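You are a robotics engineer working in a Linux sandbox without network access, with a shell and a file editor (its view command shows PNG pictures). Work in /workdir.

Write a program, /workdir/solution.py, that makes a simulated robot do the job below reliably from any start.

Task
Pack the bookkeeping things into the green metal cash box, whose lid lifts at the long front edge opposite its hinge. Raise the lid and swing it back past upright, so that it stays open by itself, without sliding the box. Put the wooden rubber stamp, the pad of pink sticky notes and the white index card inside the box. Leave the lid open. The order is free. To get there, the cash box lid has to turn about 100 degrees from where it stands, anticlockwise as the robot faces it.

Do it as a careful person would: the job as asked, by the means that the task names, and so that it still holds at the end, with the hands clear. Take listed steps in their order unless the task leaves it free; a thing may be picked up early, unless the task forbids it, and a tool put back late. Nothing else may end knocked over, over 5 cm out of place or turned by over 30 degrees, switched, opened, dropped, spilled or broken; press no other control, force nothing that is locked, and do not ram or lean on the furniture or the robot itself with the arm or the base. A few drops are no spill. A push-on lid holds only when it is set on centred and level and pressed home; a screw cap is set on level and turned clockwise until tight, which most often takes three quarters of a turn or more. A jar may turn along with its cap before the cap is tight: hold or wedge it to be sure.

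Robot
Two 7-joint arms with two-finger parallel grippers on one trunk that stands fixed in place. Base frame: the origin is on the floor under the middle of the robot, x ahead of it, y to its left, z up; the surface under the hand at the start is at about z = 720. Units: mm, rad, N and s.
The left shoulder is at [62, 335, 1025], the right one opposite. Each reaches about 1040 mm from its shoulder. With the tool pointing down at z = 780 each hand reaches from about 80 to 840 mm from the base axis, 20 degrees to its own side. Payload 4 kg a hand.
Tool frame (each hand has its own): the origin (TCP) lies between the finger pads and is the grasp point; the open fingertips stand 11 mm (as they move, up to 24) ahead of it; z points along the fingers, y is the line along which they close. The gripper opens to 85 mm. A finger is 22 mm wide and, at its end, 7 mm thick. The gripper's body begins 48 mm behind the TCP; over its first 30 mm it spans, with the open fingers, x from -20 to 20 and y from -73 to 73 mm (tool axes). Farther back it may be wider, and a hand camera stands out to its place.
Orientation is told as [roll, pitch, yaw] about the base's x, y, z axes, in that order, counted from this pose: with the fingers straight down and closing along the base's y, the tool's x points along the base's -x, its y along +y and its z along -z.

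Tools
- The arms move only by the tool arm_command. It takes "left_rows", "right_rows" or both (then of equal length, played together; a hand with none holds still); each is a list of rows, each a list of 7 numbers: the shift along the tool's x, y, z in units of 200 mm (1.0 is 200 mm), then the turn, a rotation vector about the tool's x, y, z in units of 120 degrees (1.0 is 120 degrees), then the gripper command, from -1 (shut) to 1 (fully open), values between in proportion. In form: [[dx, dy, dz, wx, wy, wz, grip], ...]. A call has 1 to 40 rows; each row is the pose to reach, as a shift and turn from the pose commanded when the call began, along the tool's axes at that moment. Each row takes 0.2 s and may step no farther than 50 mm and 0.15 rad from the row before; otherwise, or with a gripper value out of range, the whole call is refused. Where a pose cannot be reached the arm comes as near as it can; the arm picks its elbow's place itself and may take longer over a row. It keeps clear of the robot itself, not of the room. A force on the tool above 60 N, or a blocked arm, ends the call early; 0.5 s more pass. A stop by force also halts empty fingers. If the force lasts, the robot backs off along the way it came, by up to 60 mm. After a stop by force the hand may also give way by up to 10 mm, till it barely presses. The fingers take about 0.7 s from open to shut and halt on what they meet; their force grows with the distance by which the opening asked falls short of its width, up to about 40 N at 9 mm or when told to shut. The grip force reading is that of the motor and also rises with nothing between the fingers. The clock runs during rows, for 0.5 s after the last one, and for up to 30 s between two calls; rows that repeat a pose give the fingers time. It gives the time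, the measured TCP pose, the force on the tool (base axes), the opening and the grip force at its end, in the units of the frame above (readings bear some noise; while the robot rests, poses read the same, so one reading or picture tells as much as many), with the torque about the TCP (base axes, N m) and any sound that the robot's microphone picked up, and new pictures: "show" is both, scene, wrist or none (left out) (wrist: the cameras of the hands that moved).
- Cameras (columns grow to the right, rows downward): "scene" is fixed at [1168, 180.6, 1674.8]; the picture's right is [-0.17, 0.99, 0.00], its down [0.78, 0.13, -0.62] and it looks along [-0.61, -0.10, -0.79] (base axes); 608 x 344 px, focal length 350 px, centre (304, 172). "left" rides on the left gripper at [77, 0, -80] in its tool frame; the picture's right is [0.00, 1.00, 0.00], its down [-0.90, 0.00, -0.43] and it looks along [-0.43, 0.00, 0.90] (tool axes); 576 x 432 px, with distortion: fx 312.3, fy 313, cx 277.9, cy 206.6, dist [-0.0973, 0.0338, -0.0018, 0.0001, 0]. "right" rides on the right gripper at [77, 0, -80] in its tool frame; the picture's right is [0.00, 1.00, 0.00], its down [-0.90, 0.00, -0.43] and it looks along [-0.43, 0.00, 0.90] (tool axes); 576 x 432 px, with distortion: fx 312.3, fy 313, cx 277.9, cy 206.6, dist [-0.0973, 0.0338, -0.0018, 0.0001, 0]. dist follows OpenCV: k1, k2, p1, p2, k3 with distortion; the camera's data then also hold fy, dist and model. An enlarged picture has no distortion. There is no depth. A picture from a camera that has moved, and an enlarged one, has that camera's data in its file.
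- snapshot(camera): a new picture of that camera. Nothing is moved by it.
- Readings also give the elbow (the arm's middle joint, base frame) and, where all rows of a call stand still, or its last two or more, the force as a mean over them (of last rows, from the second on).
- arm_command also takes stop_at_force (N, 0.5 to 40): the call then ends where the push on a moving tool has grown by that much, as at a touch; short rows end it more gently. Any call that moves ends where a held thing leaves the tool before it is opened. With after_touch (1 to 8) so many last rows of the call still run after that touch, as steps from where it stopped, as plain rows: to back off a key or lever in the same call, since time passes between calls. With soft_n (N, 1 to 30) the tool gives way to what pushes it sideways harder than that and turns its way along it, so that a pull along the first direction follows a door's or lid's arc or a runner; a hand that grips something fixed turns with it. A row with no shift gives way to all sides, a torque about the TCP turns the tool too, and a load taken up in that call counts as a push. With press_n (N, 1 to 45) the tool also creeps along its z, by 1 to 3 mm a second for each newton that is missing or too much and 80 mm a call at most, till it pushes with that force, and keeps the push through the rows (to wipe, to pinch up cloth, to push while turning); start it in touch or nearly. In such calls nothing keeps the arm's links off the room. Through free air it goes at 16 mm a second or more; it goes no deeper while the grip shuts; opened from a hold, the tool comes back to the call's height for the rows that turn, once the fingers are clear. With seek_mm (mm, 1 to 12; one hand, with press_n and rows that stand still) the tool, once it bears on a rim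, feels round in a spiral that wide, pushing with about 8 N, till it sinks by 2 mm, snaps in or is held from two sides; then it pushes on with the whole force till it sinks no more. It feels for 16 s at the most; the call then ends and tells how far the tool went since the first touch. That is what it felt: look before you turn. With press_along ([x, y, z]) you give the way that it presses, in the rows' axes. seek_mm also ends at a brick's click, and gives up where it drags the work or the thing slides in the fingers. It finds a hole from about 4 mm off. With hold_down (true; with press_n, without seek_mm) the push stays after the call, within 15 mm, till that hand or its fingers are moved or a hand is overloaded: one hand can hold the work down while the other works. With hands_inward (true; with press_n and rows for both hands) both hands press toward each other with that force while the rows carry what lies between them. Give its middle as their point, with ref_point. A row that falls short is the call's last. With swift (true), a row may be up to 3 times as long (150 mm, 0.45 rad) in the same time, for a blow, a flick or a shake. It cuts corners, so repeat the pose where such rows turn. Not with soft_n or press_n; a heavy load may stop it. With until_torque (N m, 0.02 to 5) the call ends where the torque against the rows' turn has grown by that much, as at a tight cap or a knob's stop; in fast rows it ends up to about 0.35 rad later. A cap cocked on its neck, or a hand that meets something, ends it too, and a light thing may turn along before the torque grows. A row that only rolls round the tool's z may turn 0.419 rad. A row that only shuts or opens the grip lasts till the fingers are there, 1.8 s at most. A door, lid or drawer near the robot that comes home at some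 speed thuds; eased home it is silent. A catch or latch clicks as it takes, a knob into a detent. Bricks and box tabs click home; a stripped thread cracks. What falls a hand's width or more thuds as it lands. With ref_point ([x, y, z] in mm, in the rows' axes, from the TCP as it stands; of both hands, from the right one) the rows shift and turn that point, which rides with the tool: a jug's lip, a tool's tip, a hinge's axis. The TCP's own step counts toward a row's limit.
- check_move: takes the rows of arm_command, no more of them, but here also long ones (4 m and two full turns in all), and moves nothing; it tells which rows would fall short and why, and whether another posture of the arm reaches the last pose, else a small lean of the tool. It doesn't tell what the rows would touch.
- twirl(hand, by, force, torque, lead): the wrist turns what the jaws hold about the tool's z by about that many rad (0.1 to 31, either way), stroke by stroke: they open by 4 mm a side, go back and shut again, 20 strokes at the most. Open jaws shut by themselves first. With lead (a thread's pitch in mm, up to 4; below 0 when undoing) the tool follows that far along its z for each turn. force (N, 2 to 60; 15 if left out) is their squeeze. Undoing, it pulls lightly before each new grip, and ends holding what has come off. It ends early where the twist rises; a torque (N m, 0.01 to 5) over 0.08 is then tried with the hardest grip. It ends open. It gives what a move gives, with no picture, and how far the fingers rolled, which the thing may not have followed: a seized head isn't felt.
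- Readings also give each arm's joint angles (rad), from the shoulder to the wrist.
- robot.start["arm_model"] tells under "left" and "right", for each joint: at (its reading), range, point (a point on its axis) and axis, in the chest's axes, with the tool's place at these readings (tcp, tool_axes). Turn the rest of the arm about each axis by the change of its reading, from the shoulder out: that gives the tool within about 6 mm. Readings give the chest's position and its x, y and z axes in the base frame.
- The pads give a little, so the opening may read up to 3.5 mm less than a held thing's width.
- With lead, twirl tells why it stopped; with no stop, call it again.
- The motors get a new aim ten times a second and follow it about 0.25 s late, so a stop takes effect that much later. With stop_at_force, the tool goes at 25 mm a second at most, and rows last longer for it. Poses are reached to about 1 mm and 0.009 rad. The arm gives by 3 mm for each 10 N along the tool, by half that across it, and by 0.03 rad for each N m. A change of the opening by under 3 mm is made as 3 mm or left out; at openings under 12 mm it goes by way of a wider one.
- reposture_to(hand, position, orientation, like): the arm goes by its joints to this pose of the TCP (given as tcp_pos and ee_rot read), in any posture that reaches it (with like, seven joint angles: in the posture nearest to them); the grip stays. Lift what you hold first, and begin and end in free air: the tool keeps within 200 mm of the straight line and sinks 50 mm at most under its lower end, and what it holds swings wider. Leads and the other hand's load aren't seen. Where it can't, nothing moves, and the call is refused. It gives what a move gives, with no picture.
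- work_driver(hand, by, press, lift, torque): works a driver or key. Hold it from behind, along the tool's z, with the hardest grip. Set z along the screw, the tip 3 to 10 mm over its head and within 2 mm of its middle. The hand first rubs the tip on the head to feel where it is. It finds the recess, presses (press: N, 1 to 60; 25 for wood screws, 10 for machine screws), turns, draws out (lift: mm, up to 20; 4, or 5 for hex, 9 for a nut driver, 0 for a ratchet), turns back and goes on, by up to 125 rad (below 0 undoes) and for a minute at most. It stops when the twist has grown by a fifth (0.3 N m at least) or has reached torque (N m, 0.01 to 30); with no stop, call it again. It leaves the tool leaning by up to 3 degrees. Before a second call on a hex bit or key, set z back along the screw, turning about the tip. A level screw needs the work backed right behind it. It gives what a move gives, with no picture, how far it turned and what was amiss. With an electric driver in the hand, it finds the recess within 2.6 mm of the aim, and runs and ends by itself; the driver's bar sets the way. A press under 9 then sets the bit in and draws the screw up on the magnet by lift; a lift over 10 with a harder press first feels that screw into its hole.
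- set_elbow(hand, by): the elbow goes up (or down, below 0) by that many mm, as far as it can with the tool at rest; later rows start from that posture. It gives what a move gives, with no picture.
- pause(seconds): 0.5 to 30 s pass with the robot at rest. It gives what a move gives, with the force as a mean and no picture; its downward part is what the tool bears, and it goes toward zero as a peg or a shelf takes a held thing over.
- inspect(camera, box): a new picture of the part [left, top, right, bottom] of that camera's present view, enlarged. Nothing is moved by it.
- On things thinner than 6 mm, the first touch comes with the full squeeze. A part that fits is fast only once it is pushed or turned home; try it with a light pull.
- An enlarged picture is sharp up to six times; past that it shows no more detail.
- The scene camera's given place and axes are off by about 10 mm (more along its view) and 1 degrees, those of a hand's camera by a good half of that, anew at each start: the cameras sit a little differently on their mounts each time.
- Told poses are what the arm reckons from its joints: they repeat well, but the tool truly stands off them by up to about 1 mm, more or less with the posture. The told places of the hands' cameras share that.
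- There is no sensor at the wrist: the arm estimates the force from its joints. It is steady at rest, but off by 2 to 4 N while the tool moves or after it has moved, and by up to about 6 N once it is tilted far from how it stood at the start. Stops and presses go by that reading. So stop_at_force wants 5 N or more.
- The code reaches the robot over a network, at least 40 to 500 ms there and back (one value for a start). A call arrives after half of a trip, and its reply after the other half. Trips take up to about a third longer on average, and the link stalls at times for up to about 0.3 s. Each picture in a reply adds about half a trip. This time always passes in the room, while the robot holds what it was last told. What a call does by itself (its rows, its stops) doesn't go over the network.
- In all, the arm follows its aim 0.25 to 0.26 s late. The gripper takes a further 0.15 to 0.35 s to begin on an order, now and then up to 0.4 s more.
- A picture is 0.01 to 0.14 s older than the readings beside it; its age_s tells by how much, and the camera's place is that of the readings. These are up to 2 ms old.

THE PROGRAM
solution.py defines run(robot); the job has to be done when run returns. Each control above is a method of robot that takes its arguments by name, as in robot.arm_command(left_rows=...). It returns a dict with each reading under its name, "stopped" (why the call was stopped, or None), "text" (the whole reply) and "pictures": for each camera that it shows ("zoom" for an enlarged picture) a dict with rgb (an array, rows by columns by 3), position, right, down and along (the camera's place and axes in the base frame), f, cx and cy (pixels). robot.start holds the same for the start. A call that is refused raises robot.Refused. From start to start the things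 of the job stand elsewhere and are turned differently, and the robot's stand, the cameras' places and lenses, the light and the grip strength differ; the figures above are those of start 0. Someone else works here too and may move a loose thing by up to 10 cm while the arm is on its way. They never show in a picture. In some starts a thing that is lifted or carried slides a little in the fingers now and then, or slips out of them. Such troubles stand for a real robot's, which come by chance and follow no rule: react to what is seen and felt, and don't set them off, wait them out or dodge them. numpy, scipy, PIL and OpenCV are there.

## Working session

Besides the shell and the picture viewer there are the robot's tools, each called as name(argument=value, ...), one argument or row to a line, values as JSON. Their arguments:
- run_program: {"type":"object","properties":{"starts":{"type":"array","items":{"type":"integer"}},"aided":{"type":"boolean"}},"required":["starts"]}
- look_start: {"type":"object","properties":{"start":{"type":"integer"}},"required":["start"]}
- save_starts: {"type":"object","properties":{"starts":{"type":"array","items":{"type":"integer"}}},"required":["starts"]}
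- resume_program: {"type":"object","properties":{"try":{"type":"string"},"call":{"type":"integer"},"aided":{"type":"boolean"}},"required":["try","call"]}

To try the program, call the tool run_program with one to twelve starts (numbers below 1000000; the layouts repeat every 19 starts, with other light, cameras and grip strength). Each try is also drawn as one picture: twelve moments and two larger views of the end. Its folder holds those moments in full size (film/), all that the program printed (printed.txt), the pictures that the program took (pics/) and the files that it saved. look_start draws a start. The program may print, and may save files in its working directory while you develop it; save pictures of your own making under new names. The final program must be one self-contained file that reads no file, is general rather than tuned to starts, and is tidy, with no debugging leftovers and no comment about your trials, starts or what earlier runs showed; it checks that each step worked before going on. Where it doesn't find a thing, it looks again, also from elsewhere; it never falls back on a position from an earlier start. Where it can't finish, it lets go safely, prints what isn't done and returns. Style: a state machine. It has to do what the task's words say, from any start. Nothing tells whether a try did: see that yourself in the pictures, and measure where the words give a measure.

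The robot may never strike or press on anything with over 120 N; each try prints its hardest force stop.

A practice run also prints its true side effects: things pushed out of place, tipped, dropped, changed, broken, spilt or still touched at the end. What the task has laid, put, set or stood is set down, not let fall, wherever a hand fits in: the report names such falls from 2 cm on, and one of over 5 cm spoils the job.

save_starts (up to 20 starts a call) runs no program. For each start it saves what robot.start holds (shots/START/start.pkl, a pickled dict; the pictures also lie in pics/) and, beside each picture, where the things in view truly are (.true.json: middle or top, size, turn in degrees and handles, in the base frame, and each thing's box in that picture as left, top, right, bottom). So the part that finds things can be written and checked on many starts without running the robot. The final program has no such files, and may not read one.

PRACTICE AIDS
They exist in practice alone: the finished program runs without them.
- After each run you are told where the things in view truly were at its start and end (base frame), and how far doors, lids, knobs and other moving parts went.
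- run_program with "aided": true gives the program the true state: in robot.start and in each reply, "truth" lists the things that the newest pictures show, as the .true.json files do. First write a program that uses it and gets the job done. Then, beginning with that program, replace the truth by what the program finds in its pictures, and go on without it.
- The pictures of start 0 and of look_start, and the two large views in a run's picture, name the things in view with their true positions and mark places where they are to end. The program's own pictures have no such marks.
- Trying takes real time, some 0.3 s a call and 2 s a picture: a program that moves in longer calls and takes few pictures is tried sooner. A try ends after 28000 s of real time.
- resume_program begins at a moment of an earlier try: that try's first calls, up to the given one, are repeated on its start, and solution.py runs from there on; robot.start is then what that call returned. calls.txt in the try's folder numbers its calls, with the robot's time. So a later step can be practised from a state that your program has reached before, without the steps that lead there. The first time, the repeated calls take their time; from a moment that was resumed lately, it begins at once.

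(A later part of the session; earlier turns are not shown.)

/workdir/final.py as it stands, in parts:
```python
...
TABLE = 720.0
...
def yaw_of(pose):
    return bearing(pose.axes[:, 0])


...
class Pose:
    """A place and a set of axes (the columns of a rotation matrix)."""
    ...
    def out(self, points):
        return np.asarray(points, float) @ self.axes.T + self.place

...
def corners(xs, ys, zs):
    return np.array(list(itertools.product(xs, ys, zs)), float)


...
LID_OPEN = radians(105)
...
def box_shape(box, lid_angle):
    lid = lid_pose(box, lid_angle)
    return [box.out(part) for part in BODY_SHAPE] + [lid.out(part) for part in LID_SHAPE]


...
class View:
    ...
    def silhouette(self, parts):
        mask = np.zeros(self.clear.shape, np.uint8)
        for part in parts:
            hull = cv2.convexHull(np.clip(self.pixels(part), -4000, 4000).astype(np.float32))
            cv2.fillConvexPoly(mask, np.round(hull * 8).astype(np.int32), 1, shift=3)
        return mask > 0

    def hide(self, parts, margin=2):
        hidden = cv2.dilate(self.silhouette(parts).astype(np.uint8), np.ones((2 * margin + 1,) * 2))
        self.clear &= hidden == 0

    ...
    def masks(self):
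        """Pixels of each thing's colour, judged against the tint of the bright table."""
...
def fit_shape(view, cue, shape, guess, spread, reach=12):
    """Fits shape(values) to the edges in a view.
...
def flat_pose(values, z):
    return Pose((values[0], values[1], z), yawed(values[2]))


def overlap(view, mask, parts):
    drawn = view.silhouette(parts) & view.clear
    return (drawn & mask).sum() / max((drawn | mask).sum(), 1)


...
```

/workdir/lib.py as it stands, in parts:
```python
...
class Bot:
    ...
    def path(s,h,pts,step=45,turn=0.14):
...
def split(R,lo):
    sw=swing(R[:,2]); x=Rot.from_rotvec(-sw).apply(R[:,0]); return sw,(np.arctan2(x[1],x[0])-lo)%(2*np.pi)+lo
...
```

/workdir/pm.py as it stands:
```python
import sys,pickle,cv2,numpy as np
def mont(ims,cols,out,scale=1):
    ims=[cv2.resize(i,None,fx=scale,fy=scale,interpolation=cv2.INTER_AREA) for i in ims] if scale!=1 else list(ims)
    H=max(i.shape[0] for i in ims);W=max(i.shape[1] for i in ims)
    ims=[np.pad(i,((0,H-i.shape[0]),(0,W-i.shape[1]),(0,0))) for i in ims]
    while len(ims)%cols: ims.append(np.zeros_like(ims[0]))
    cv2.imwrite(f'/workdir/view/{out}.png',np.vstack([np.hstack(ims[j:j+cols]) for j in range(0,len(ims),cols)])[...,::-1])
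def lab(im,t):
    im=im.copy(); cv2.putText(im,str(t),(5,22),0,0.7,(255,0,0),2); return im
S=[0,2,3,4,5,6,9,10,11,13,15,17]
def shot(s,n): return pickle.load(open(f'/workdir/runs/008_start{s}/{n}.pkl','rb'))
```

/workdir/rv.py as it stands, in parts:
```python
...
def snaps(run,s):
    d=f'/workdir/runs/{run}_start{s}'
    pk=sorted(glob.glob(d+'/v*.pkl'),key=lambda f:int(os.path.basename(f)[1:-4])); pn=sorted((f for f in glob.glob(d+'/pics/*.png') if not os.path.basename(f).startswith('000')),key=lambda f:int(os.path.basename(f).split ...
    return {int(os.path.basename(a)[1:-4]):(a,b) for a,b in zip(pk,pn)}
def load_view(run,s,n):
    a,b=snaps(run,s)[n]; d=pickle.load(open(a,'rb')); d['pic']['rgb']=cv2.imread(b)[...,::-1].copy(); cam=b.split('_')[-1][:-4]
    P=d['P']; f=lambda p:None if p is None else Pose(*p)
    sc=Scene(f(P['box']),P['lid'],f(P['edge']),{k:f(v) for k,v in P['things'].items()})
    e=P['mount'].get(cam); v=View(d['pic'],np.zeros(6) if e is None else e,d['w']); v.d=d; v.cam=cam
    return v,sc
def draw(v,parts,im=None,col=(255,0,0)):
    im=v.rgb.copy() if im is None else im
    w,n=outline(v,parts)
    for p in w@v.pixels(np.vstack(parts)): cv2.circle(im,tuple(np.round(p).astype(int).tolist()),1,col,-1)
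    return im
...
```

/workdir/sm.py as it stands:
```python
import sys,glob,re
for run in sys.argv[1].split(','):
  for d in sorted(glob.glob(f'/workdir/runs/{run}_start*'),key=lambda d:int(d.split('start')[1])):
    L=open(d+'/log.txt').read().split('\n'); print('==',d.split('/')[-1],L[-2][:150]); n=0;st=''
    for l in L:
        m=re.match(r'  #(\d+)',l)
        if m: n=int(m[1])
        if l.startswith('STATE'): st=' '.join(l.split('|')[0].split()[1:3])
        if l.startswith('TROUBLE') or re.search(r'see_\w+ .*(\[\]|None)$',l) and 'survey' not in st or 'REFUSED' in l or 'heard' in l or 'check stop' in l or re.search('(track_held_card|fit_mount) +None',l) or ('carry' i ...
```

run_program(
  starts=[19,20,21,22,23,24,25,26,27,28,29,30],
  aided=true,
)

```text
start 19: the program ran to its end; ended at 308 s after 159 calls; force stops 0; side effects: none; picture: runs/020_start19/film.png
truly, at the start (base frame, mm): cash box lid middle [518.0, -189.0, 796.0], turned to -0.0 degrees (shut 0.0, open 105.0); rubber stamp middle [726.0, 149.0, 759.0], turned -41.0 degrees; sticky notes middle [483.0, 151.0, 725.0], turned -131.0 degrees; index card middle [846.0, 315.0, 721.0], turned 91.0 degrees
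truly, at the end (base frame, mm): cash box lid middle [612.0, -96.0, 854.0], turned to 105.0 degrees (shut 0.0, open 105.0); rubber stamp middle [434.0, -173.0, 763.0], turned -45.0 degrees; cash box top [520.0, -187.0, 724.0], turned -45.0 degrees; sticky notes middle [521.0, -157.0, 729.0], turned 135.0 degrees; index card middle [562.0, -196.0, 733.0], turned 123.0 degrees; cash box middle [520.0, -187.0, 746.0], turned -45.0 degrees
truly, parts that move: cash box lid turns from 0 (shut) to 105 (open) degrees: -0 at the start, -0 to 105 on the way, 105 at the end
The lid is open and all three things are in the box.

start 20: the program ran to its end; ended at 277 s after 150 calls; force stops 0; side effects: none; picture: runs/020_start20/film.png
truly, at the start (base frame, mm): cash box lid middle [483.0, -224.0, 796.0], turned to -0.0 degrees (shut 0.0, open 105.0); rubber stamp middle [594.0, -33.0, 759.0], turned -6.0 degrees; sticky notes middle [491.0, 153.0, 725.0], turned 39.0 degrees; index card middle [636.0, 152.0, 721.0], turned -52.0 degrees; cash box middle [484.0, -223.0, 746.0], turned -45.0 degrees
truly, at the end (base frame, mm): cash box lid middle [576.0, -131.0, 854.0], turned to 105.0 degrees (shut 0.0, open 105.0); rubber stamp middle [407.0, -202.0, 763.0], turned -45.0 degrees; cash box top [484.0, -223.0, 724.0], turned -45.0 degrees; sticky notes middle [485.0, -194.0, 729.0], turned -45.0 degrees; index card middle [509.0, -253.0, 732.0], turned -42.0 degrees; cash box middle [484.0, -223.0, 746.0], turned -45.0 degrees
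truly, parts that move: cash box lid turns from 0 (shut) to 105 (open) degrees: -0 at the start, -0 to 105 on the way, 105 at the end
The lid is open and all three things are in the box.

start 21: the program ran to its end; ended at 429 s after 224 calls; force stops 0; side effects: none; picture: runs/020_start21/film.png
truly, at the start (base frame, mm): cash box lid middle [518.0, -260.0, 796.0], turned to -0.0 degrees (shut 0.0, open 105.0); rubber stamp middle [572.0, -101.0, 759.0], turned -137.0 degrees; sticky notes middle [572.0, 151.0, 725.0], turned -73.0 degrees; index card middle [712.0, 271.0, 721.0], turned -43.0 degrees; cash box middle [520.0, -258.0, 746.0], turned -45.0 degrees
truly, at the end (base frame, mm): cash box lid middle [612.0, -166.0, 854.0], turned to 105.0 degrees (shut 0.0, open 105.0); rubber stamp middle [435.0, -244.0, 763.0], turned 135.0 degrees; cash box top [520.0, -258.0, 724.0], turned -45.0 degrees; sticky notes middle [505.0, -230.0, 729.0], turned 136.0 degrees; index card middle [541.0, -282.0, 732.0], turned -45.0 degrees; cash box middle [520.0, -258.0, 746.0], turned -45.0 degrees
truly, parts that move: cash box lid turns from 0 (shut) to 105 (open) degrees: -0 at the start, -0 to 105 on the way, 105 at the end
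pinch_card: the fingers missed the card
The lid is open and all three things are in the box.

start 22: the program ran to its end; ended at 277 s after 168 calls; force stops 0; side effects: none; picture: runs/020_start22/film.png
truly, at the start (base frame, mm): cash box lid middle [518.0, -189.0, 796.0], turned to -0.0 degrees (shut 0.0, open 105.0); rubber stamp middle [648.0, 11.0, 759.0], turned -39.0 degrees; sticky notes middle [421.0, 64.0, 725.0], turned 20.0 degrees; index card middle [751.0, 205.0, 721.0], turned 115.0 degrees; cash box middle [520.0, -187.0, 746.0], turned -45.0 degrees
truly, at the end (base frame, mm): cash box lid middle [612.0, -95.0, 854.0], turned to 105.0 degrees (shut 0.0, open 105.0); rubber stamp middle [433.0, -173.0, 763.0], turned -42.0 degrees; cash box top [520.0, -187.0, 724.0], turned -45.0 degrees; sticky notes middle [520.0, -157.0, 729.0], turned -45.0 degrees; index card middle [544.0, -211.0, 733.0], turned 135.0 degrees; cash box middle [520.0, -187.0, 746.0], turned -45.0 degrees
truly, parts that move: cash box lid turns from 0 (shut) to 105 (open) degrees: -0 at the start, -0 to 105 on the way, 105 at the end
set_down: the left arm stopped: stopped in row 9 (left hand): the held thing left the tool; the commanded pose is now the measured one
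The lid is open and all three things are in the box.

start 23: the program ran to its end; ended at 317 s after 207 calls; force stops 0; side effects: none; picture: runs/020_start23/film.png
truly, at the start (base frame, mm): cash box lid middle [553.0, -154.0, 796.0], turned to -0.0 degrees (shut 0.0, open 105.0); rubber stamp middle [712.0, 234.0, 759.0], turned -169.0 degrees; sticky notes middle [549.0, 141.0, 725.0], turned 33.0 degrees; index card middle [841.0, 306.0, 721.0], turned -110.0 degrees
truly, at the end (base frame, mm): cash box lid middle [647.0, -60.0, 854.0], turned to 105.0 degrees (shut 0.0, open 105.0); rubber stamp middle [470.0, -136.0, 763.0], turned 135.0 degrees; cash box top [555.0, -152.0, 724.0], turned -45.0 degrees; sticky notes middle [555.0, -123.0, 729.0], turned -135.0 degrees; index card middle [602.0, -192.0, 725.0], turned -132.0 degrees; cash box middle [555.0, -152.0, 746.0], turned -45.0 degrees
truly, parts that move: cash box lid turns from 0 (shut) to 105 (open) degrees: -0 at the start, -0 to 105 on the way, 105 at the end
set_down: the left arm stopped: stopped in row 16 (left hand): the held thing left the tool; the commanded pose is now the measured one
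set_down: the left arm stopped: stopped in row 20 (left hand): the held thing left the tool; the commanded pose is now the measured one
grasp: the left arm stopped: stopped in row 3 (left hand): the held thing left the tool; the commanded pose is now the measured one
The lid is open and all three things are in the box.

start 24: the program ran to its end; ended at 342 s after 218 calls; force stops 0; side effects: none; picture: runs/020_start24/film.png
truly, at the start (base frame, mm): cash box lid middle [518.0, -189.0, 796.0], turned to -0.0 degrees (shut 0.0, open 105.0); rubber stamp middle [567.0, 228.0, 759.0], turned -156.0 degrees; sticky notes middle [546.0, 7.0, 725.0], turned -95.0 degrees; index card middle [747.0, 331.0, 721.0], turned 102.0 degrees; cash box middle [520.0, -187.0, 746.0], turned -45.0 degrees
truly, at the end (base frame, mm): cash box lid middle [612.0, -96.0, 854.0], turned to 105.0 degrees (shut 0.0, open 105.0); rubber stamp middle [435.0, -172.0, 763.0], turned 135.0 degrees; cash box top [520.0, -187.0, 724.0], turned -45.0 degrees; sticky notes middle [519.0, -159.0, 729.0], turned 45.0 degrees; index card middle [550.0, -217.0, 732.0], turned 127.0 degrees; cash box middle [520.0, -187.0, 746.0], turned -45.0 degrees
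truly, parts that move: cash box lid turns from 0 (shut) to 105 (open) degrees: -0 at the start, -0 to 105 on the way, 105 at the end
set_down: the left arm stopped: stopped in row 5 (left hand): the held thing left the tool; the commanded pose is now the measured one
set_down: the left arm stopped: stopped in row 7 (left hand): the held thing left the tool; the commanded pose is now the measured one
set_down: the left arm stopped: stopped in row 11 (left hand): the held thing left the tool; the commanded pose is now the measured one
The lid is open and all three things are in the box.

start 25: the program ran to its end; ended at 306 s after 212 calls; force stops 0; side effects: none; picture: runs/020_start25/film.png
truly, at the start (base frame, mm): cash box lid middle [553.0, -224.0, 796.0], turned to -0.0 degrees (shut 0.0, open 105.0); rubber stamp middle [713.0, 42.0, 759.0], turned -161.0 degrees; sticky notes middle [590.0, 184.0, 725.0], turned -171.0 degrees; index card middle [738.0, 298.0, 721.0], turned 64.0 degrees; cash box middle [555.0, -223.0, 746.0], turned -45.0 degrees
truly, at the end (base frame, mm): cash box lid middle [647.0, -131.0, 854.0], turned to 105.0 degrees (shut 0.0, open 105.0); rubber stamp middle [477.0, -200.0, 763.0], turned 135.0 degrees; cash box top [555.0, -223.0, 724.0], turned -45.0 degrees; sticky notes middle [548.0, -185.0, 729.0], turned -45.0 degrees; index card middle [604.0, -267.0, 725.0], turned 44.0 degrees; cash box middle [555.0, -223.0, 746.0], turned -45.0 degrees
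truly, parts that move: cash box lid turns from 0 (shut) to 105 (open) degrees: -0 at the start, -0 to 105 on the way, 105 at the end
set_down: the left arm stopped: stopped in row 5 (left hand): the held thing left the tool; the commanded pose is now the measured one
set_down: the left arm stopped: stopped in row 11 (left hand): the held thing left the tool; the commanded pose is now the measured one
set_down: the left arm stopped: stopped in row 10 (left hand): the held thing left the tool; the commanded pose is now the measured one
The lid is open and all three things are in the box.

start 26: the program ran to its end; ended at 270 s after 173 calls; force stops 0; side effects: none; picture: runs/020_start26/film.png
truly, at the start (base frame, mm): cash box lid middle [483.0, -224.0, 796.0], turned to -0.0 degrees (shut 0.0, open 105.0); rubber stamp middle [705.0, 115.0, 759.0], turned 29.0 degrees; sticky notes middle [468.0, 82.0, 725.0], turned -115.0 degrees; index card middle [610.0, 253.0, 721.0], turned -110.0 degrees; cash box middle [484.0, -223.0, 746.0], turned -45.0 degrees
truly, at the end (base frame, mm): cash box lid middle [576.0, -131.0, 854.0], turned to 105.0 degrees (shut 0.0, open 105.0); rubber stamp middle [406.0, -172.0, 763.0], turned 47.0 degrees; cash box top [484.0, -223.0, 724.0], turned -45.0 degrees; sticky notes middle [485.0, -193.0, 729.0], turned 45.0 degrees; index card middle [503.0, -247.0, 733.0], turned -58.0 degrees; cash box middle [484.0, -223.0, 746.0], turned -45.0 degrees
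truly, parts that move: cash box lid turns from 0 (shut) to 105 (open) degrees: -0 at the start, -0 to 105 on the way, 105 at the end
grasp: the fingers did not close on the sticky notes
set_down: the left arm stopped: stopped in row 20 (left hand): the held thing left the tool; the commanded pose is now the measured one
The lid is open and all three things are in the box.

start 27: the program ran to its end; ended at 249 s after 152 calls; force stops 0; side effects: none; picture: runs/020_start27/film.png
truly, at the start (base frame, mm): cash box lid middle [518.0, -189.0, 796.0], turned to -0.0 degrees (shut 0.0, open 105.0); rubber stamp middle [658.0, 146.0, 759.0], turned -121.0 degrees; sticky notes middle [561.0, 194.0, 725.0], turned 112.0 degrees; index card middle [763.0, 353.0, 721.0], turned -150.0 degrees
truly, at the end (base frame, mm): cash box lid middle [612.0, -96.0, 854.0], turned to 105.0 degrees (shut 0.0, open 105.0); rubber stamp middle [441.0, -150.0, 763.0], turned -134.0 degrees; cash box top [520.0, -187.0, 724.0], turned -45.0 degrees; sticky notes middle [518.0, -158.0, 729.0], turned -45.0 degrees; index card middle [563.0, -235.0, 725.0], turned -134.0 degrees; cash box middle [520.0, -187.0, 746.0], turned -45.0 degrees
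truly, parts that move: cash box lid turns from 0 (shut) to 105 (open) degrees: -0 at the start, -0 to 105 on the way, 105 at the end
The lid is open and all three things are in the box.

start 28: the program ran to its end; ended at 250 s after 151 calls; force stops 0; side effects: none; picture: runs/020_start28/film.png
truly, at the start (base frame, mm): cash box lid middle [518.0, -189.0, 796.0], turned to -0.0 degrees (shut 0.0, open 105.0); rubber stamp middle [647.0, 61.0, 759.0], turned 34.0 degrees; sticky notes middle [348.0, 1.0, 725.0], turned -117.0 degrees; index card middle [728.0, 334.0, 721.0], turned -111.0 degrees
truly, at the end (base frame, mm): cash box lid middle [612.0, -96.0, 854.0], turned to 105.0 degrees (shut 0.0, open 105.0); rubber stamp middle [442.0, -165.0, 763.0], turned -46.0 degrees; cash box top [520.0, -187.0, 724.0], turned -45.0 degrees; sticky notes middle [520.0, -157.0, 729.0], turned -135.0 degrees; index card middle [568.0, -228.0, 725.0], turned -134.0 degrees; cash box middle [520.0, -187.0, 746.0], turned -45.0 degrees
truly, parts that move: cash box lid turns from 0 (shut) to 105 (open) degrees: -0 at the start, -0 to 105 on the way, 105 at the end
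The lid is open and all three things are in the box.

start 29: the program ran to its end; ended at 298 s after 193 calls; force stops 0; side effects: none; picture: runs/020_start29/film.png
truly, at the start (base frame, mm): cash box lid middle [518.0, -189.0, 796.0], turned to -0.0 degrees (shut 0.0, open 105.0); rubber stamp middle [630.0, 12.0, 759.0], turned 143.0 degrees; sticky notes middle [637.0, 169.0, 725.0], turned 61.0 degrees; index card middle [704.0, 329.0, 721.0], turned 38.0 degrees; cash box middle [520.0, -187.0, 746.0], turned -45.0 degrees
truly, at the end (base frame, mm): cash box lid middle [612.0, -96.0, 854.0], turned to 105.0 degrees (shut 0.0, open 105.0); rubber stamp middle [435.0, -174.0, 763.0], turned 135.0 degrees; cash box top [520.0, -187.0, 724.0], turned -45.0 degrees; sticky notes middle [521.0, -158.0, 729.0], turned -45.0 degrees; index card middle [565.0, -234.0, 725.0], turned 44.0 degrees; cash box middle [520.0, -187.0, 746.0], turned -45.0 degrees
truly, parts that move: cash box lid turns from 0 (shut) to 105 (open) degrees: -0 at the start, -0 to 105 on the way, 105 at the end
set_down: the left arm stopped: stopped in row 5 (left hand): the held thing left the tool; the commanded pose is now the measured one
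The lid is open and all three things are in the box.

start 30: the program ran to its end; ended at 489 s after 287 calls; force stops 0; side effects: none; picture: runs/020_start30/film.png
truly, at the start (base frame, mm): cash box lid middle [518.0, -189.0, 796.0], turned to -0.0 degrees (shut 0.0, open 105.0); rubber stamp middle [564.0, -46.0, 759.0], turned 78.0 degrees; sticky notes middle [414.0, 23.0, 725.0], turned 106.0 degrees; index card middle [647.0, 228.0, 721.0], turned -153.0 degrees; cash box middle [520.0, -187.0, 746.0], turned -45.0 degrees
truly, at the end (base frame, mm): cash box lid middle [612.0, -96.0, 854.0], turned to 105.0 degrees (shut 0.0, open 105.0); rubber stamp middle [449.0, -186.0, 763.0], turned 134.0 degrees; cash box top [520.0, -187.0, 724.0], turned -45.0 degrees; sticky notes middle [521.0, -160.0, 729.0], turned 45.0 degrees; index card middle [568.0, -236.0, 725.0], turned -131.0 degrees; cash box middle [520.0, -187.0, 746.0], turned -45.0 degrees
truly, parts that move: cash box lid turns from 0 (shut) to 105 (open) degrees: -0 at the start, -0 to 105 on the way, 105 at the end
open_lid: the box has moved
find_box: the right arm fell short
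grasp: there is no room to take the sticky notes and set it down
grasp: there is no room to take the sticky notes and set it down
The lid is open and all three things are in the box.
```

```bash
cd /workdir; python3 sm.py 020 c | cut -c1-150 | grep -v "see_table_edge" | sed 's/TROUBLE set_down the left arm stopped: stopped in//; s/(left hand): the held thing left the.*/SLIP/; s/set_down //' | head -190
```

```text
== 020_start19 END cpu 17.585962305 {'box': 1, 'survey': 1, 'lid': 1, 'sticky notes': 1, 'index card': 1, 'rubber stamp': 1, 'review': 1}
   46 sticky |  carry sticky notes len 606 z 22.0 22.0 21.0 inside 34.0 twist [ -41. -135.] cpu 0.1
   49 sticky |  carry sticky notes len 247 z 20.0 76.0 76.0 inside 84.0 twist [-135. -135.] cpu 0.0
   107 lay_card index |  carry index card len 570 z 61.0 80.0 80.0 inside 69.0 twist [-134. -107.] cpu 0.0
   111 lay_card index |  carry index card len 300 z 80.0 130.0 130.0 inside 102.0 twist [-107. -105.] cpu 0.1
   114 lay_card index |  track_held_card None
   141 rubber |  carry rubber stamp len 450 z 56.0 56.0 53.0 inside 76.0 twist [45. 41.] cpu 0.1
   144 rubber |  carry rubber stamp len 179 z 54.0 112.0 112.0 inside 111.0 twist [41. 41.] cpu 0.0
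== 020_start20 END cpu 17.141305717 {'box': 1, 'survey': 1, 'lid': 1, 'sticky notes': 1, 'index card': 1, 'rubber stamp': 1, 'review': 1}
   47 sticky |  carry sticky notes len 274 z 22.0 22.0 21.0 inside 35.0 twist [ -51. -135.] cpu 0.0
   50 sticky |  carry sticky notes len 247 z 20.0 76.0 76.0 inside 87.0 twist [-135. -135.] cpu 0.0
   97 lay_card index |  carry index card len 421 z 61.0 96.0 73.0 inside 70.0 twist [-140. -135.] cpu 0.1
   101 lay_card index |  carry index card len 300 z 73.0 124.0 124.0 inside 121.0 twist [-135. -135.] cpu 0.1
   131 rubber |  carry rubber stamp len 383 z 58.0 58.0 53.0 inside 82.0 twist [67. 29.] cpu 0.1
   134 rubber |  carry rubber stamp len 236 z 52.0 132.0 112.0 inside 96.0 twist [29. 29.] cpu 0.1
== 020_start21 END cpu 31.127013182 {'box': 1, 'survey': 1, ('park', 'rubber stamp'): 1, 'lid': 1, 'sticky notes': 1, 'index card': 2, 'recover': 1, '
   42 rubber |  carry rubber stamp len 129 z 56.0 57.0 57.0 inside 216.0 twist [0. 1.] cpu 0.0
   83 sticky |  carry sticky notes len 921 z 21.0 121.0 21.0 inside 45.0 twist [ 18. -135.] cpu 1.5
   87 sticky |  carry sticky notes len 236 z 20.0 76.0 76.0 inside 86.0 twist [-135. -135.] cpu 0.0
   135 pinch_card index | TROUBLE pinch_card the fingers missed the card
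   170 lay_card index |  carry index card len 434 z 58.0 72.0 72.0 inside 71.0 twist [-130. -135.] cpu 0.0
   174 lay_card index |  carry index card len 301 z 72.0 123.0 123.0 inside 120.0 twist [-135. -135.] cpu 0.1
   204 rubber |  carry rubber stamp len 559 z 57.0 157.0 53.0 inside 101.0 twist [ -45. -134.] cpu 0.8
   208 rubber |  carry rubber stamp len 179 z 52.0 112.0 112.0 inside 117.0 twist [-134. -134.] cpu 0.0
== 020_start22 END cpu 18.260161823 {'box': 1, 'survey': 1, 'lid': 1, 'sticky notes': 2, 'recover': 1, 'index card': 1, 'rubber stamp': 1, 'review': 1
   44 sticky |  carry sticky notes len 112 z 21.0 21.0 21.0 inside 49.0 twist [ -69. -135.] cpu 0.0
   46 sticky |  row 9 SLIP
   66 sticky |  carry sticky notes len 35 z 21.0 21.0 21.0 inside 75.0 twist [-114. -135.] cpu 0.0
   69 sticky |  carry sticky notes len 245 z 21.0 76.0 76.0 inside 86.0 twist [-135. -135.] cpu 0.0
   115 lay_card index |  carry index card len 447 z 59.0 73.0 73.0 inside 69.0 twist [-155. -135.] cpu 0.0
   119 lay_card index |  carry index card len 298 z 72.0 123.0 123.0 inside 119.0 twist [-135. -135.] cpu 0.1
   150 rubber |  carry rubber stamp len 406 z 56.0 56.0 53.0 inside 77.0 twist [45. 38.] cpu 0.1
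   153 rubber |  carry rubber stamp len 181 z 52.0 112.0 112.0 inside 112.0 twist [39. 38.] cpu 0.0
== 020_start23 END cpu 26.924273118 {'box': 1, 'survey': 1, 'lid': 1, 'sticky notes': 4, 'recover': 3, 'index card': 1, 'rubber stamp': 1, 'review': 1
   43 sticky |  carry sticky notes len 522 z 22.0 182.0 21.0 inside 85.0 twist [ 33. -135.] cpu 1.6
   45 sticky | heard: thud']
   45 sticky |  row 16 SLIP
   64 sticky |  carry sticky notes len 460 z 21.0 181.0 21.0 inside 86.0 twist [ 71. -135.] cpu 1.9
   66 sticky | heard: thud']
   66 sticky |  row 20 SLIP
   85 grasp sticky | TROUBLE grasp the left arm stopped: stopped in row 3 SLIP
   105 sticky |  carry sticky notes len 77 z 21.0 21.0 21.0 inside 80.0 twist [-109. -135.] cpu 0.0
   108 sticky |  carry sticky notes len 247 z 20.0 76.0 76.0 inside 86.0 twist [-135. -135.] cpu 0.0
   155 lay_card index |  carry index card len 689 z 65.0 131.0 52.0 inside 72.0 twist [-110. -135.] cpu 0.9
   159 lay_card index |  carry index card len 796 z 51.0 99.0 99.0 inside 126.0 twist [-135. -135.] cpu 0.1
   189 rubber |  carry rubber stamp len 414 z 56.0 56.0 53.0 inside 82.0 twist [ -90. -145.] cpu 0.1
   192 rubber |  carry rubber stamp len 181 z 52.0 112.0 112.0 inside 117.0 twist [-145. -145.] cpu 0.0
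== 020_start24 END cpu 29.834513979 {'box': 1, 'survey': 1, ('park', 'sticky notes'): 1, 'recover': 3, 'lid': 1, 'sticky notes': 3, 'index card': 1, '
   40 sticky |  carry sticky notes len 126 z 21.0 21.0 21.0 inside 175.0 twist [-5. 0.] cpu 0.0
   42 sticky |  row 5 SLIP
   81 sticky |  carry sticky notes len 366 z 21.0 21.0 21.0 inside 54.0 twist [ -4. -135.] cpu 3.2
   83 sticky |  row 7 SLIP
   104 sticky |  carry sticky notes len 334 z 21.0 21.0 21.0 inside 54.0 twist [ -16. -135.] cpu 3.2
   106 sticky |  row 11 SLIP
   126 sticky |  carry sticky notes len 548 z 21.0 161.0 21.0 inside 50.0 twist [ 24. -135.] cpu 1.9
   130 sticky |  carry sticky notes len 247 z 20.0 76.0 76.0 inside 83.0 twist [-135. -135.] cpu 0.0
   165 lay_card index |  carry index card len 560 z 61.0 103.0 80.0 inside 72.0 twist [-140. -116.] cpu 0.0
   168 lay_card index |  carry index card len 305 z 80.0 131.0 131.0 inside 107.0 twist [-116. -115.] cpu 0.1
   171 lay_card index |  track_held_card None
   199 rubber |  carry rubber stamp len 342 z 57.0 57.0 53.0 inside 37.0 twist [ -68. -137.] cpu 0.0
   203 rubber |  carry rubber stamp len 179 z 54.0 112.0 112.0 inside 116.0 twist [-137. -137.] cpu 0.0
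== 020_start25 END cpu 28.550071434 {'box': 1, 'survey': 1, 'lid': 1, 'sticky notes': 4, 'recover': 3, 'index card': 1, 'rubber stamp': 1, 'review': 1
   48 sticky |  carry sticky notes len 571 z 21.0 141.0 21.0 inside 34.0 twist [ 9. -135.] cpu 1.7
   50 sticky |  row 5 SLIP
   67 sticky |  carry sticky notes len 331 z 21.0 21.0 21.0 inside 32.0 twist [ 7. -135.] cpu 0.2
   69 sticky |  row 11 SLIP
   89 sticky |  carry sticky notes len 207 z 22.0 22.0 21.0 inside 41.0 twist [ -47. -135.] cpu 0.2
   91 sticky |  row 10 SLIP
   112 sticky |  carry sticky notes len 382 z 21.0 161.0 21.0 inside 58.0 twist [ 1. -135.] cpu 1.2
   115 sticky |  carry sticky notes len 236 z 21.0 76.0 76.0 inside 84.0 twist [-134. -135.] cpu 0.0
   161 lay_card index |  carry index card len 542 z 66.0 66.0 50.0 inside 71.0 twist [-115. -135.] cpu 0.0
   165 lay_card index |  carry index card len 295 z 49.0 103.0 103.0 inside 133.0 twist [-135. -135.] cpu 0.0
   194 rubber |  carry rubber stamp len 534 z 56.0 136.0 53.0 inside 98.0 twist [ -45. -109.] cpu 0.6
   197 rubber |  carry rubber stamp len 176 z 51.0 112.0 112.0 inside 115.0 twist [-109. -109.] cpu 0.0
== 020_start26 END cpu 21.948708364 {'box': 1, 'survey': 1, 'lid': 1, 'sticky notes': 3, 'recover': 2, 'index card': 1, 'rubber stamp': 1, 'review': 1
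   43 grasp sticky | TROUBLE grasp the fingers did not close on the sticky notes
   63 sticky |  carry sticky notes len 646 z 21.0 181.0 21.0 inside 86.0 twist [ 67. -135.] cpu 1.9
   65 sticky | heard: thud']
   65 sticky |  row 20 SLIP
   84 sticky |  carry sticky notes len 529 z 21.0 181.0 21.0 inside 86.0 twist [ -7. -135.] cpu 1.4
   87 sticky |  carry sticky notes len 247 z 20.0 76.0 76.0 inside 86.0 twist [-135. -135.] cpu 0.0
   123 lay_card index |  carry index card len 473 z 55.0 108.0 81.0 inside 71.0 twist [-165. -116.] cpu 0.0
   127 lay_card index |  carry index card len 696 z 80.0 131.0 131.0 inside 110.0 twist [-116. -115.] cpu 0.1
   155 rubber |  carry rubber stamp len 636 z 57.0 157.0 53.0 inside 100.0 twist [-68. -51.] cpu 0.8
   158 rubber |  carry rubber stamp len 132 z 52.0 112.0 112.0 inside 135.0 twist [-51. -51.] cpu 0.0
== 020_start27 END cpu 21.055773772 {'box': 1, 'survey': 1, 'lid': 1, 'sticky notes': 1, 'index card': 1, 'rubber stamp': 1, 'review': 1}
   47 sticky |  carry sticky notes len 581 z 22.0 162.0 21.0 inside 54.0 twist [ 22. -135.] cpu 2.1
   51 sticky |  carry sticky notes len 246 z 21.0 76.0 76.0 inside 86.0 twist [-135. -135.] cpu 0.0
   98 lay_card index |  carry index card len 537 z 61.0 74.0 54.0 inside 70.0 twist [-145. -135.] cpu 0.1
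   102 lay_card index |  carry index card len 480 z 54.0 201.0 101.0 inside 128.0 twist [-135. -135.] cpu 1.3
   131 rubber |  carry rubber stamp len 553 z 57.0 157.0 53.0 inside 102.0 twist [ -0. -14.] cpu 1.0
   135 rubber |  carry rubber stamp len 155 z 53.0 112.0 112.0 inside 127.0 twist [-14. -14.] cpu 0.0
== 020_start28 END cpu 17.886814026 {'box': 1, 'survey': 1, 'lid': 1, 'sticky notes': 1, 'index card': 1, 'rubber stamp': 1, 'review': 1}
   47 sticky |  carry sticky notes len 45 z 22.0 22.0 21.0 inside 42.0 twist [-117. -135.] cpu 0.0
   50 sticky |  carry sticky notes len 246 z 21.0 76.0 76.0 inside 86.0 twist [-135. -135.] cpu 0.0
   98 lay_card index |  carry index card len 552 z 65.0 65.0 50.0 inside 72.0 twist [-110. -135.] cpu 0.0
   101 lay_card index |  carry index card len 699 z 51.0 100.0 100.0 inside 123.0 twist [-134. -135.] cpu 0.0
   132 rubber |  carry rubber stamp len 427 z 57.0 57.0 53.0 inside 80.0 twist [ -68. -146.] cpu 0.1
   136 rubber |  carry rubber stamp len 176 z 53.0 112.0 112.0 inside 116.0 twist [-147. -146.] cpu 0.0
== 020_start29 END cpu 25.10188938 {'box': 1, 'survey': 1, ('park', 'rubber stamp'): 1, 'lid': 1, 'sticky notes': 2, 'recover': 1, 'index card': 1, 'r
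   36 rubber |  carry rubber stamp len 141 z 56.0 57.0 57.0 inside 94.0 twist [-23. -30.] cpu 0.0
   75 sticky |  carry sticky notes len 623 z 21.0 161.0 21.0 inside 81.0 twist [ -29. -135.] cpu 0.9
   77 sticky |  row 5 SLIP
   94 sticky |  carry sticky notes len 656 z 20.0 181.0 21.0 inside 86.0 twist [ -30. -135.] cpu 1.0
   98 sticky |  carry sticky notes len 245 z 22.0 76.0 76.0 inside 86.0 twist [-135. -135.] cpu 0.0
   144 lay_card index |  carry index card len 560 z 60.0 95.0 51.0 inside 70.0 twist [-140. -135.] cpu 0.2
   147 lay_card index |  carry index card len 314 z 51.0 119.0 99.0 inside 132.0 twist [-135. -135.] cpu 0.2
   175 rubber |  carry rubber stamp len 258 z 57.0 57.0 53.0 inside 83.0 twist [45. 44.] cpu 0.1
   178 rubber |  carry rubber stamp len 261 z 52.0 152.0 112.0 inside 118.0 twist [44. 44.] cpu 0.4
== 020_start30 END cpu 38.110125451 {'box': 3, 'survey': 1, ('park', 'rubber stamp'): 2, 'lid': 2, 'sticky notes': 1, 'index card': 1, 'rubber stamp':
   38 rubber |  carry rubber stamp len 151 z 57.0 57.0 57.0 inside 227.0 twist [45. 57.] cpu 0.0
   78 sticky |  carry sticky notes len 74 z 21.0 21.0 21.0 inside 74.0 twist [ -74. -135.] cpu 0.0
   81 sticky |  carry sticky notes len 246 z 21.0 76.0 76.0 inside 88.0 twist [-135. -135.] cpu 0.0
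   127 lay_card index |  carry index card len 342 z 65.0 65.0 51.0 inside 71.0 twist [-150. -135.] cpu 0.0
   130 lay_card index |  carry index card len 526 z 51.0 219.0 99.0 inside 127.0 twist [-136. -135.] cpu 1.9
   160 rubber |  carry rubber stamp len 410 z 57.0 57.0 53.0 inside 83.0 twist [ 0. 45.] cpu 0.1
   163 rubber |  carry rubber stamp len 300 z 52.0 172.0 112.0 inside 118.0 twist [45. 45.] cpu 0.6
   183 locate rubber |  see_solid rubber stamp []
   195 rubber |  carry rubber stamp len 643 z 57.0 117.0 57.0 inside 83.0 twist [-135. -134.] cpu 0.7
   212 open_lid sticky | TROUBLE open_lid the box has moved
   216 find_box sticky | TROUBLE find_box the right arm fell short
   240 rubber |  carry rubber stamp len 406 z 58.0 58.0 53.0 inside 90.0 twist [45. 45.] cpu 0.1
   244 rubber |  carry rubber stamp len 266 z 52.0 152.0 112.0 inside 125.0 twist [44. 45.] cpu 0.5
   262 grasp sticky | TROUBLE grasp there is no room to take the sticky notes and set it down
   276 grasp sticky | TROUBLE grasp there is no room to take the sticky notes and set it down
```

```bash
cd /workdir; python3 lg.py 020 30 158 225 s | cut -c1-170 | head -70; grep track_box runs/02*/log.txt runs/019*/log.txt | python3 -c "
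import sys,re
L=[(l.split('/')[1],float(re.search(r'\((\d\.\d+)',l)[1]),float(l.strip().split(',')[-1][:-1])) for l in sys.stdin]
P=[(a[0],a[1],b[1],b[2]) for a,b in zip(L,L[1:]) if a[2]==0 and b[2]>50]
print(sorted(P,key=lambda p:abs(p[1]-p[2]))[:14])"; rm -f view/a.png; python3 - <<'E'
from rv import *
import re
ns=[n for n,(a,b) in snaps('020',30).items() if 'right' in b and 120<n<215]
mont([lab(load_view('020',30,n)[0].rgb,str(n)) for n in ns[:6]],3,'a',1)
E
```

```text
 #158 arm_ l n=8 stop_at [680.7,53.4,787.7] F [0,0.3,0.7] w 60.4 0.0
STATE set_down stamp 
 carry stamp len 410 z 57.0 57.0 53.0 inside 83.0 twist [0 45.] cpu 0.1
 #163 snap right  T:stamp [394,-62,770],134,0
 track_box (0.16,[518.2,-189.9,720,43.9],-0.0)
 track_box (0.49,[519.9,-189.1,720,45.4],89.7)
 carry stamp len 300 z 52.0 172.0 112.0 inside 118.0 twist [45 45.] cpu 0.6
 #166 arm_ l n=11 stop_at [436.3,-173.1,803.7] F [0,0.1,-0.4] w 31.2 26.2
 #167 arm_ l n=11 stop_at [437.7,-174.3,792.2] F [0.6,0.6,0.4] w 31.2 26.7 stopped in row 10 (left hand): the force on the tool changed by as much as was asked; the comma
STATE check stamp 
 #172 snap left  T:stamp [436,-174,763],134,0
 see_solid stamp [(0.64,[437.9,-174.3,720,130.9],1.0)]
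STATE find_parking stamp 
 #176 snap left 
 #179 snap left 
STATE locate stamp 
 #183 snap left 
 see_solid stamp []
 see_colour_in_box stamp [438 -175 720 44.9]
STATE grasp stamp 
 #186 snap left 
 see_solid stamp [(0.76,[437.7,-172.2,720,134.3],1.0)]
 #189 snap left 
 see_solid stamp [(0.74,[438,-171.8,720,134.1],1.0)]
 #193 arm_ l n=8 stop_at [439,-172,788] F [0.9,-0.4,1.4] w 60.4 0.0
STATE set_down stamp 
 carry stamp len 643 z 57.0 117.0 57.0 inside 83.0 twist [-135 -134.] cpu 0.7
 #198 arm_ l n=1 stop_at [678,52.3,800.3] F [-0.3,0.1,-0.5] w 31.2 26.7
 #199 arm_ l n=12 stop_at [678.4,51.8,783.6] F [-0.6,0.6,0.4] w 31.2 26.7 stopped in row 12 (left hand): the force on the tool changed by as much as was asked; the comman
STATE check stamp 
 #204 snap left  T:stamp [675,50,759],135,0
 see_solid stamp [(0.95,[676.6,50.1,720,134.9],1.0)]
STATE open_lid pad 
 #209 snap right 
 track_box (0.33,[525.5,-184.4,720,44.8],0.0)
TROUBLE open_lid the box has moved
STATE recover pad 
STATE find_box pad 
 #214 snap right 
 track_box (0.33,[678.2,-23.5,720,-133.2],102.0)
TROUBLE find_box the right arm fell short
STATE recover pad 
STATE find_box pad 
 #218 snap right 
 track_box (0.75,[516,-189.8,720,44.8],105.0)
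 #221 snap right 
 track_box (0.16,[521.1,-199.2,720,45 ],0.0)
 #224 snap right 
 track_box (0.15,[516.4,-190.9,720,44.7],-0.0)
 track_box (0.46,[516.2,-190.9,720,46.3],105.0)
STATE locate stamp 
[('020_start30', 0.33, 0.33, 102.0), ('020_start25', 0.21, 0.37, 105.0), ('020_start25', 0.24, 0.42, 105.0), ('020_start25', 0.22, 0.4, 100.8), ('020_start25', 0.2, 0.39, 105.0), ('020_start25', 0.21, 0.4, 105.0), ('020_start25', 0.17, 0.37, 105.0), ('019_start17', 0.18, 0.39, 103.2), ('020_start25', 0.13, 0.35, 105.0), ('020_start25', 0.22, 0.48, 93.3), ('019_start17', 0.2, 0.46, 105.0), ('020_start30', 0.13, 0.42, 97.9), ('019_start16', 0.23, 0.52, 104.9), ('019_start17', 0.16, 0.45, 105.0)]
```

View /workdir/view/a.png

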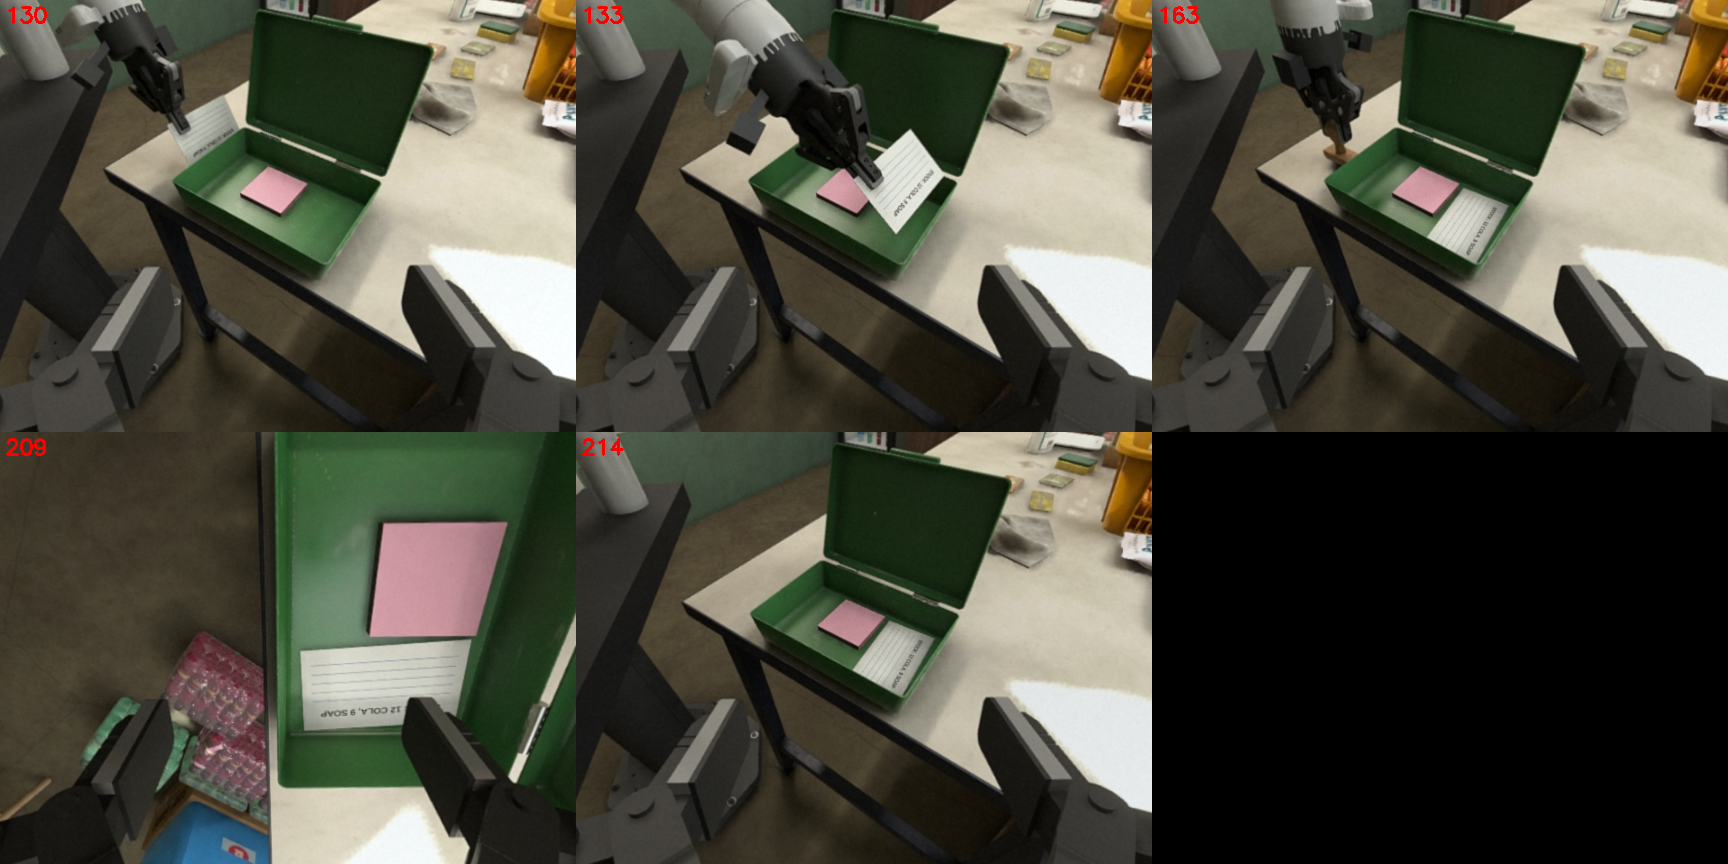

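```bash
cd /workdir; cat > t16.py <<'E'
from rv import *
ims=[]
import random
random.seed(1)
C=[]
for d in sorted(glob.glob('runs/019_*')+glob.glob('runs/020_*')):
    run,s=os.path.basename(d).split('_start')
    ns=[n for n,(a,b) in snaps(run,s).items() if 'right' in b]
    for n in ns:
        v,sc=load_view(run,s,n)
        if sc.box is None or abs(v.tool.axes[2,2])>.6: continue
        v.hide([Pose(*v.d['P']['left']).out(corners((-50, 115), (-75, 75), (25, -320)))])
        r=[]
        for ang in (0,LID_OPEN):
            sh=lambda x:box_shape(flat_pose(x,TABLE),ang)
            val,sup,vis=fit_shape(v,'green',sh,(*sc.box.place[:2],yaw_of(sc.box)),(10,10,.1))
            r+=[sup,overlap(v,v.masks['green'],sh(val)),np.linalg.norm(val[:2]-sc.box.place[:2])]
        lid=v.silhouette(box_shape(sc.box,LID_OPEN))&~v.silhouette(box_shape(sc.box,0))&v.clear
        C.append((run,s,n,sc.lid_angle>1,*np.round(r,2).tolist(),round(float(v.masks['green'][lid].mean()),2)))
op=[c for c in C if c[3]]; cl=[c for c in C if not c[3]]
for c in sorted(op,key=lambda c:c[7]*c[8])[:8]: print(c)
print(np.percentile([c[4:] for c in op],[0,50,100],axis=0).round(2).tolist()); print(np.percentile([c[4:] for c in cl],[0,50,100],axis=0).round(2).tolist())
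for c in sorted(op,key=lambda c:c[7]*c[8])[:40:7]:
    v,sc=load_view(*c[:3]); im=v.rgb.copy(); im[v.masks['green']]=im[v.masks['green']]//2+np.array([0,0,120],np.uint8); ims.append(lab(draw(v,box_shape(sc.box,LID_OPEN),im),str(c[1:3])))
mont(ims,3,'a',1)
E
rm -f view/a.png; python3 t16.py
```

```text
('020', '25', 168, np.True_, 0.7, 0.26, 3.5, 0.67, 0.34, 3.51, 0.94)
('020', '29', 150, np.True_, 0.72, 0.16, 1.4, 0.64, 0.39, 2.53, 0.93)
('020', '23', 162, np.True_, 0.74, 0.21, 3.22, 0.73, 0.38, 3.19, 0.89)
('020', '30', 133, np.True_, 0.75, 0.13, 1.69, 0.68, 0.43, 6.15, 0.9)
('019', '17', 187, np.True_, 0.67, 0.22, 0.78, 0.73, 0.41, 5.25, 0.9)
('019', '15', 109, np.True_, 0.75, 0.22, 3.37, 0.77, 0.39, 4.09, 0.87)
('020', '28', 105, np.True_, 0.78, 0.22, 3.75, 0.88, 0.36, 3.15, 0.99)
('020', '22', 122, np.True_, 0.74, 0.21, 4.32, 0.83, 0.41, 3.93, 0.98)
[[0.46, 0.13, 0.23, 0.42, 0.34, 0.32, 0.87], [0.67, 0.34, 2.45, 0.82, 0.8, 3.64, 0.98], [0.91, 0.42, 9.89, 0.92, 0.91, 9.97, 1.0]]
[[0.5, 0.29, 0.24, 0.22, 0.35, 1.73, 0.0], [0.92, 0.82, 4.6, 0.26, 0.42, 5.28, 0.0], [0.98, 0.84, 11.95, 0.53, 0.74, 16.5, 0.93]]
```

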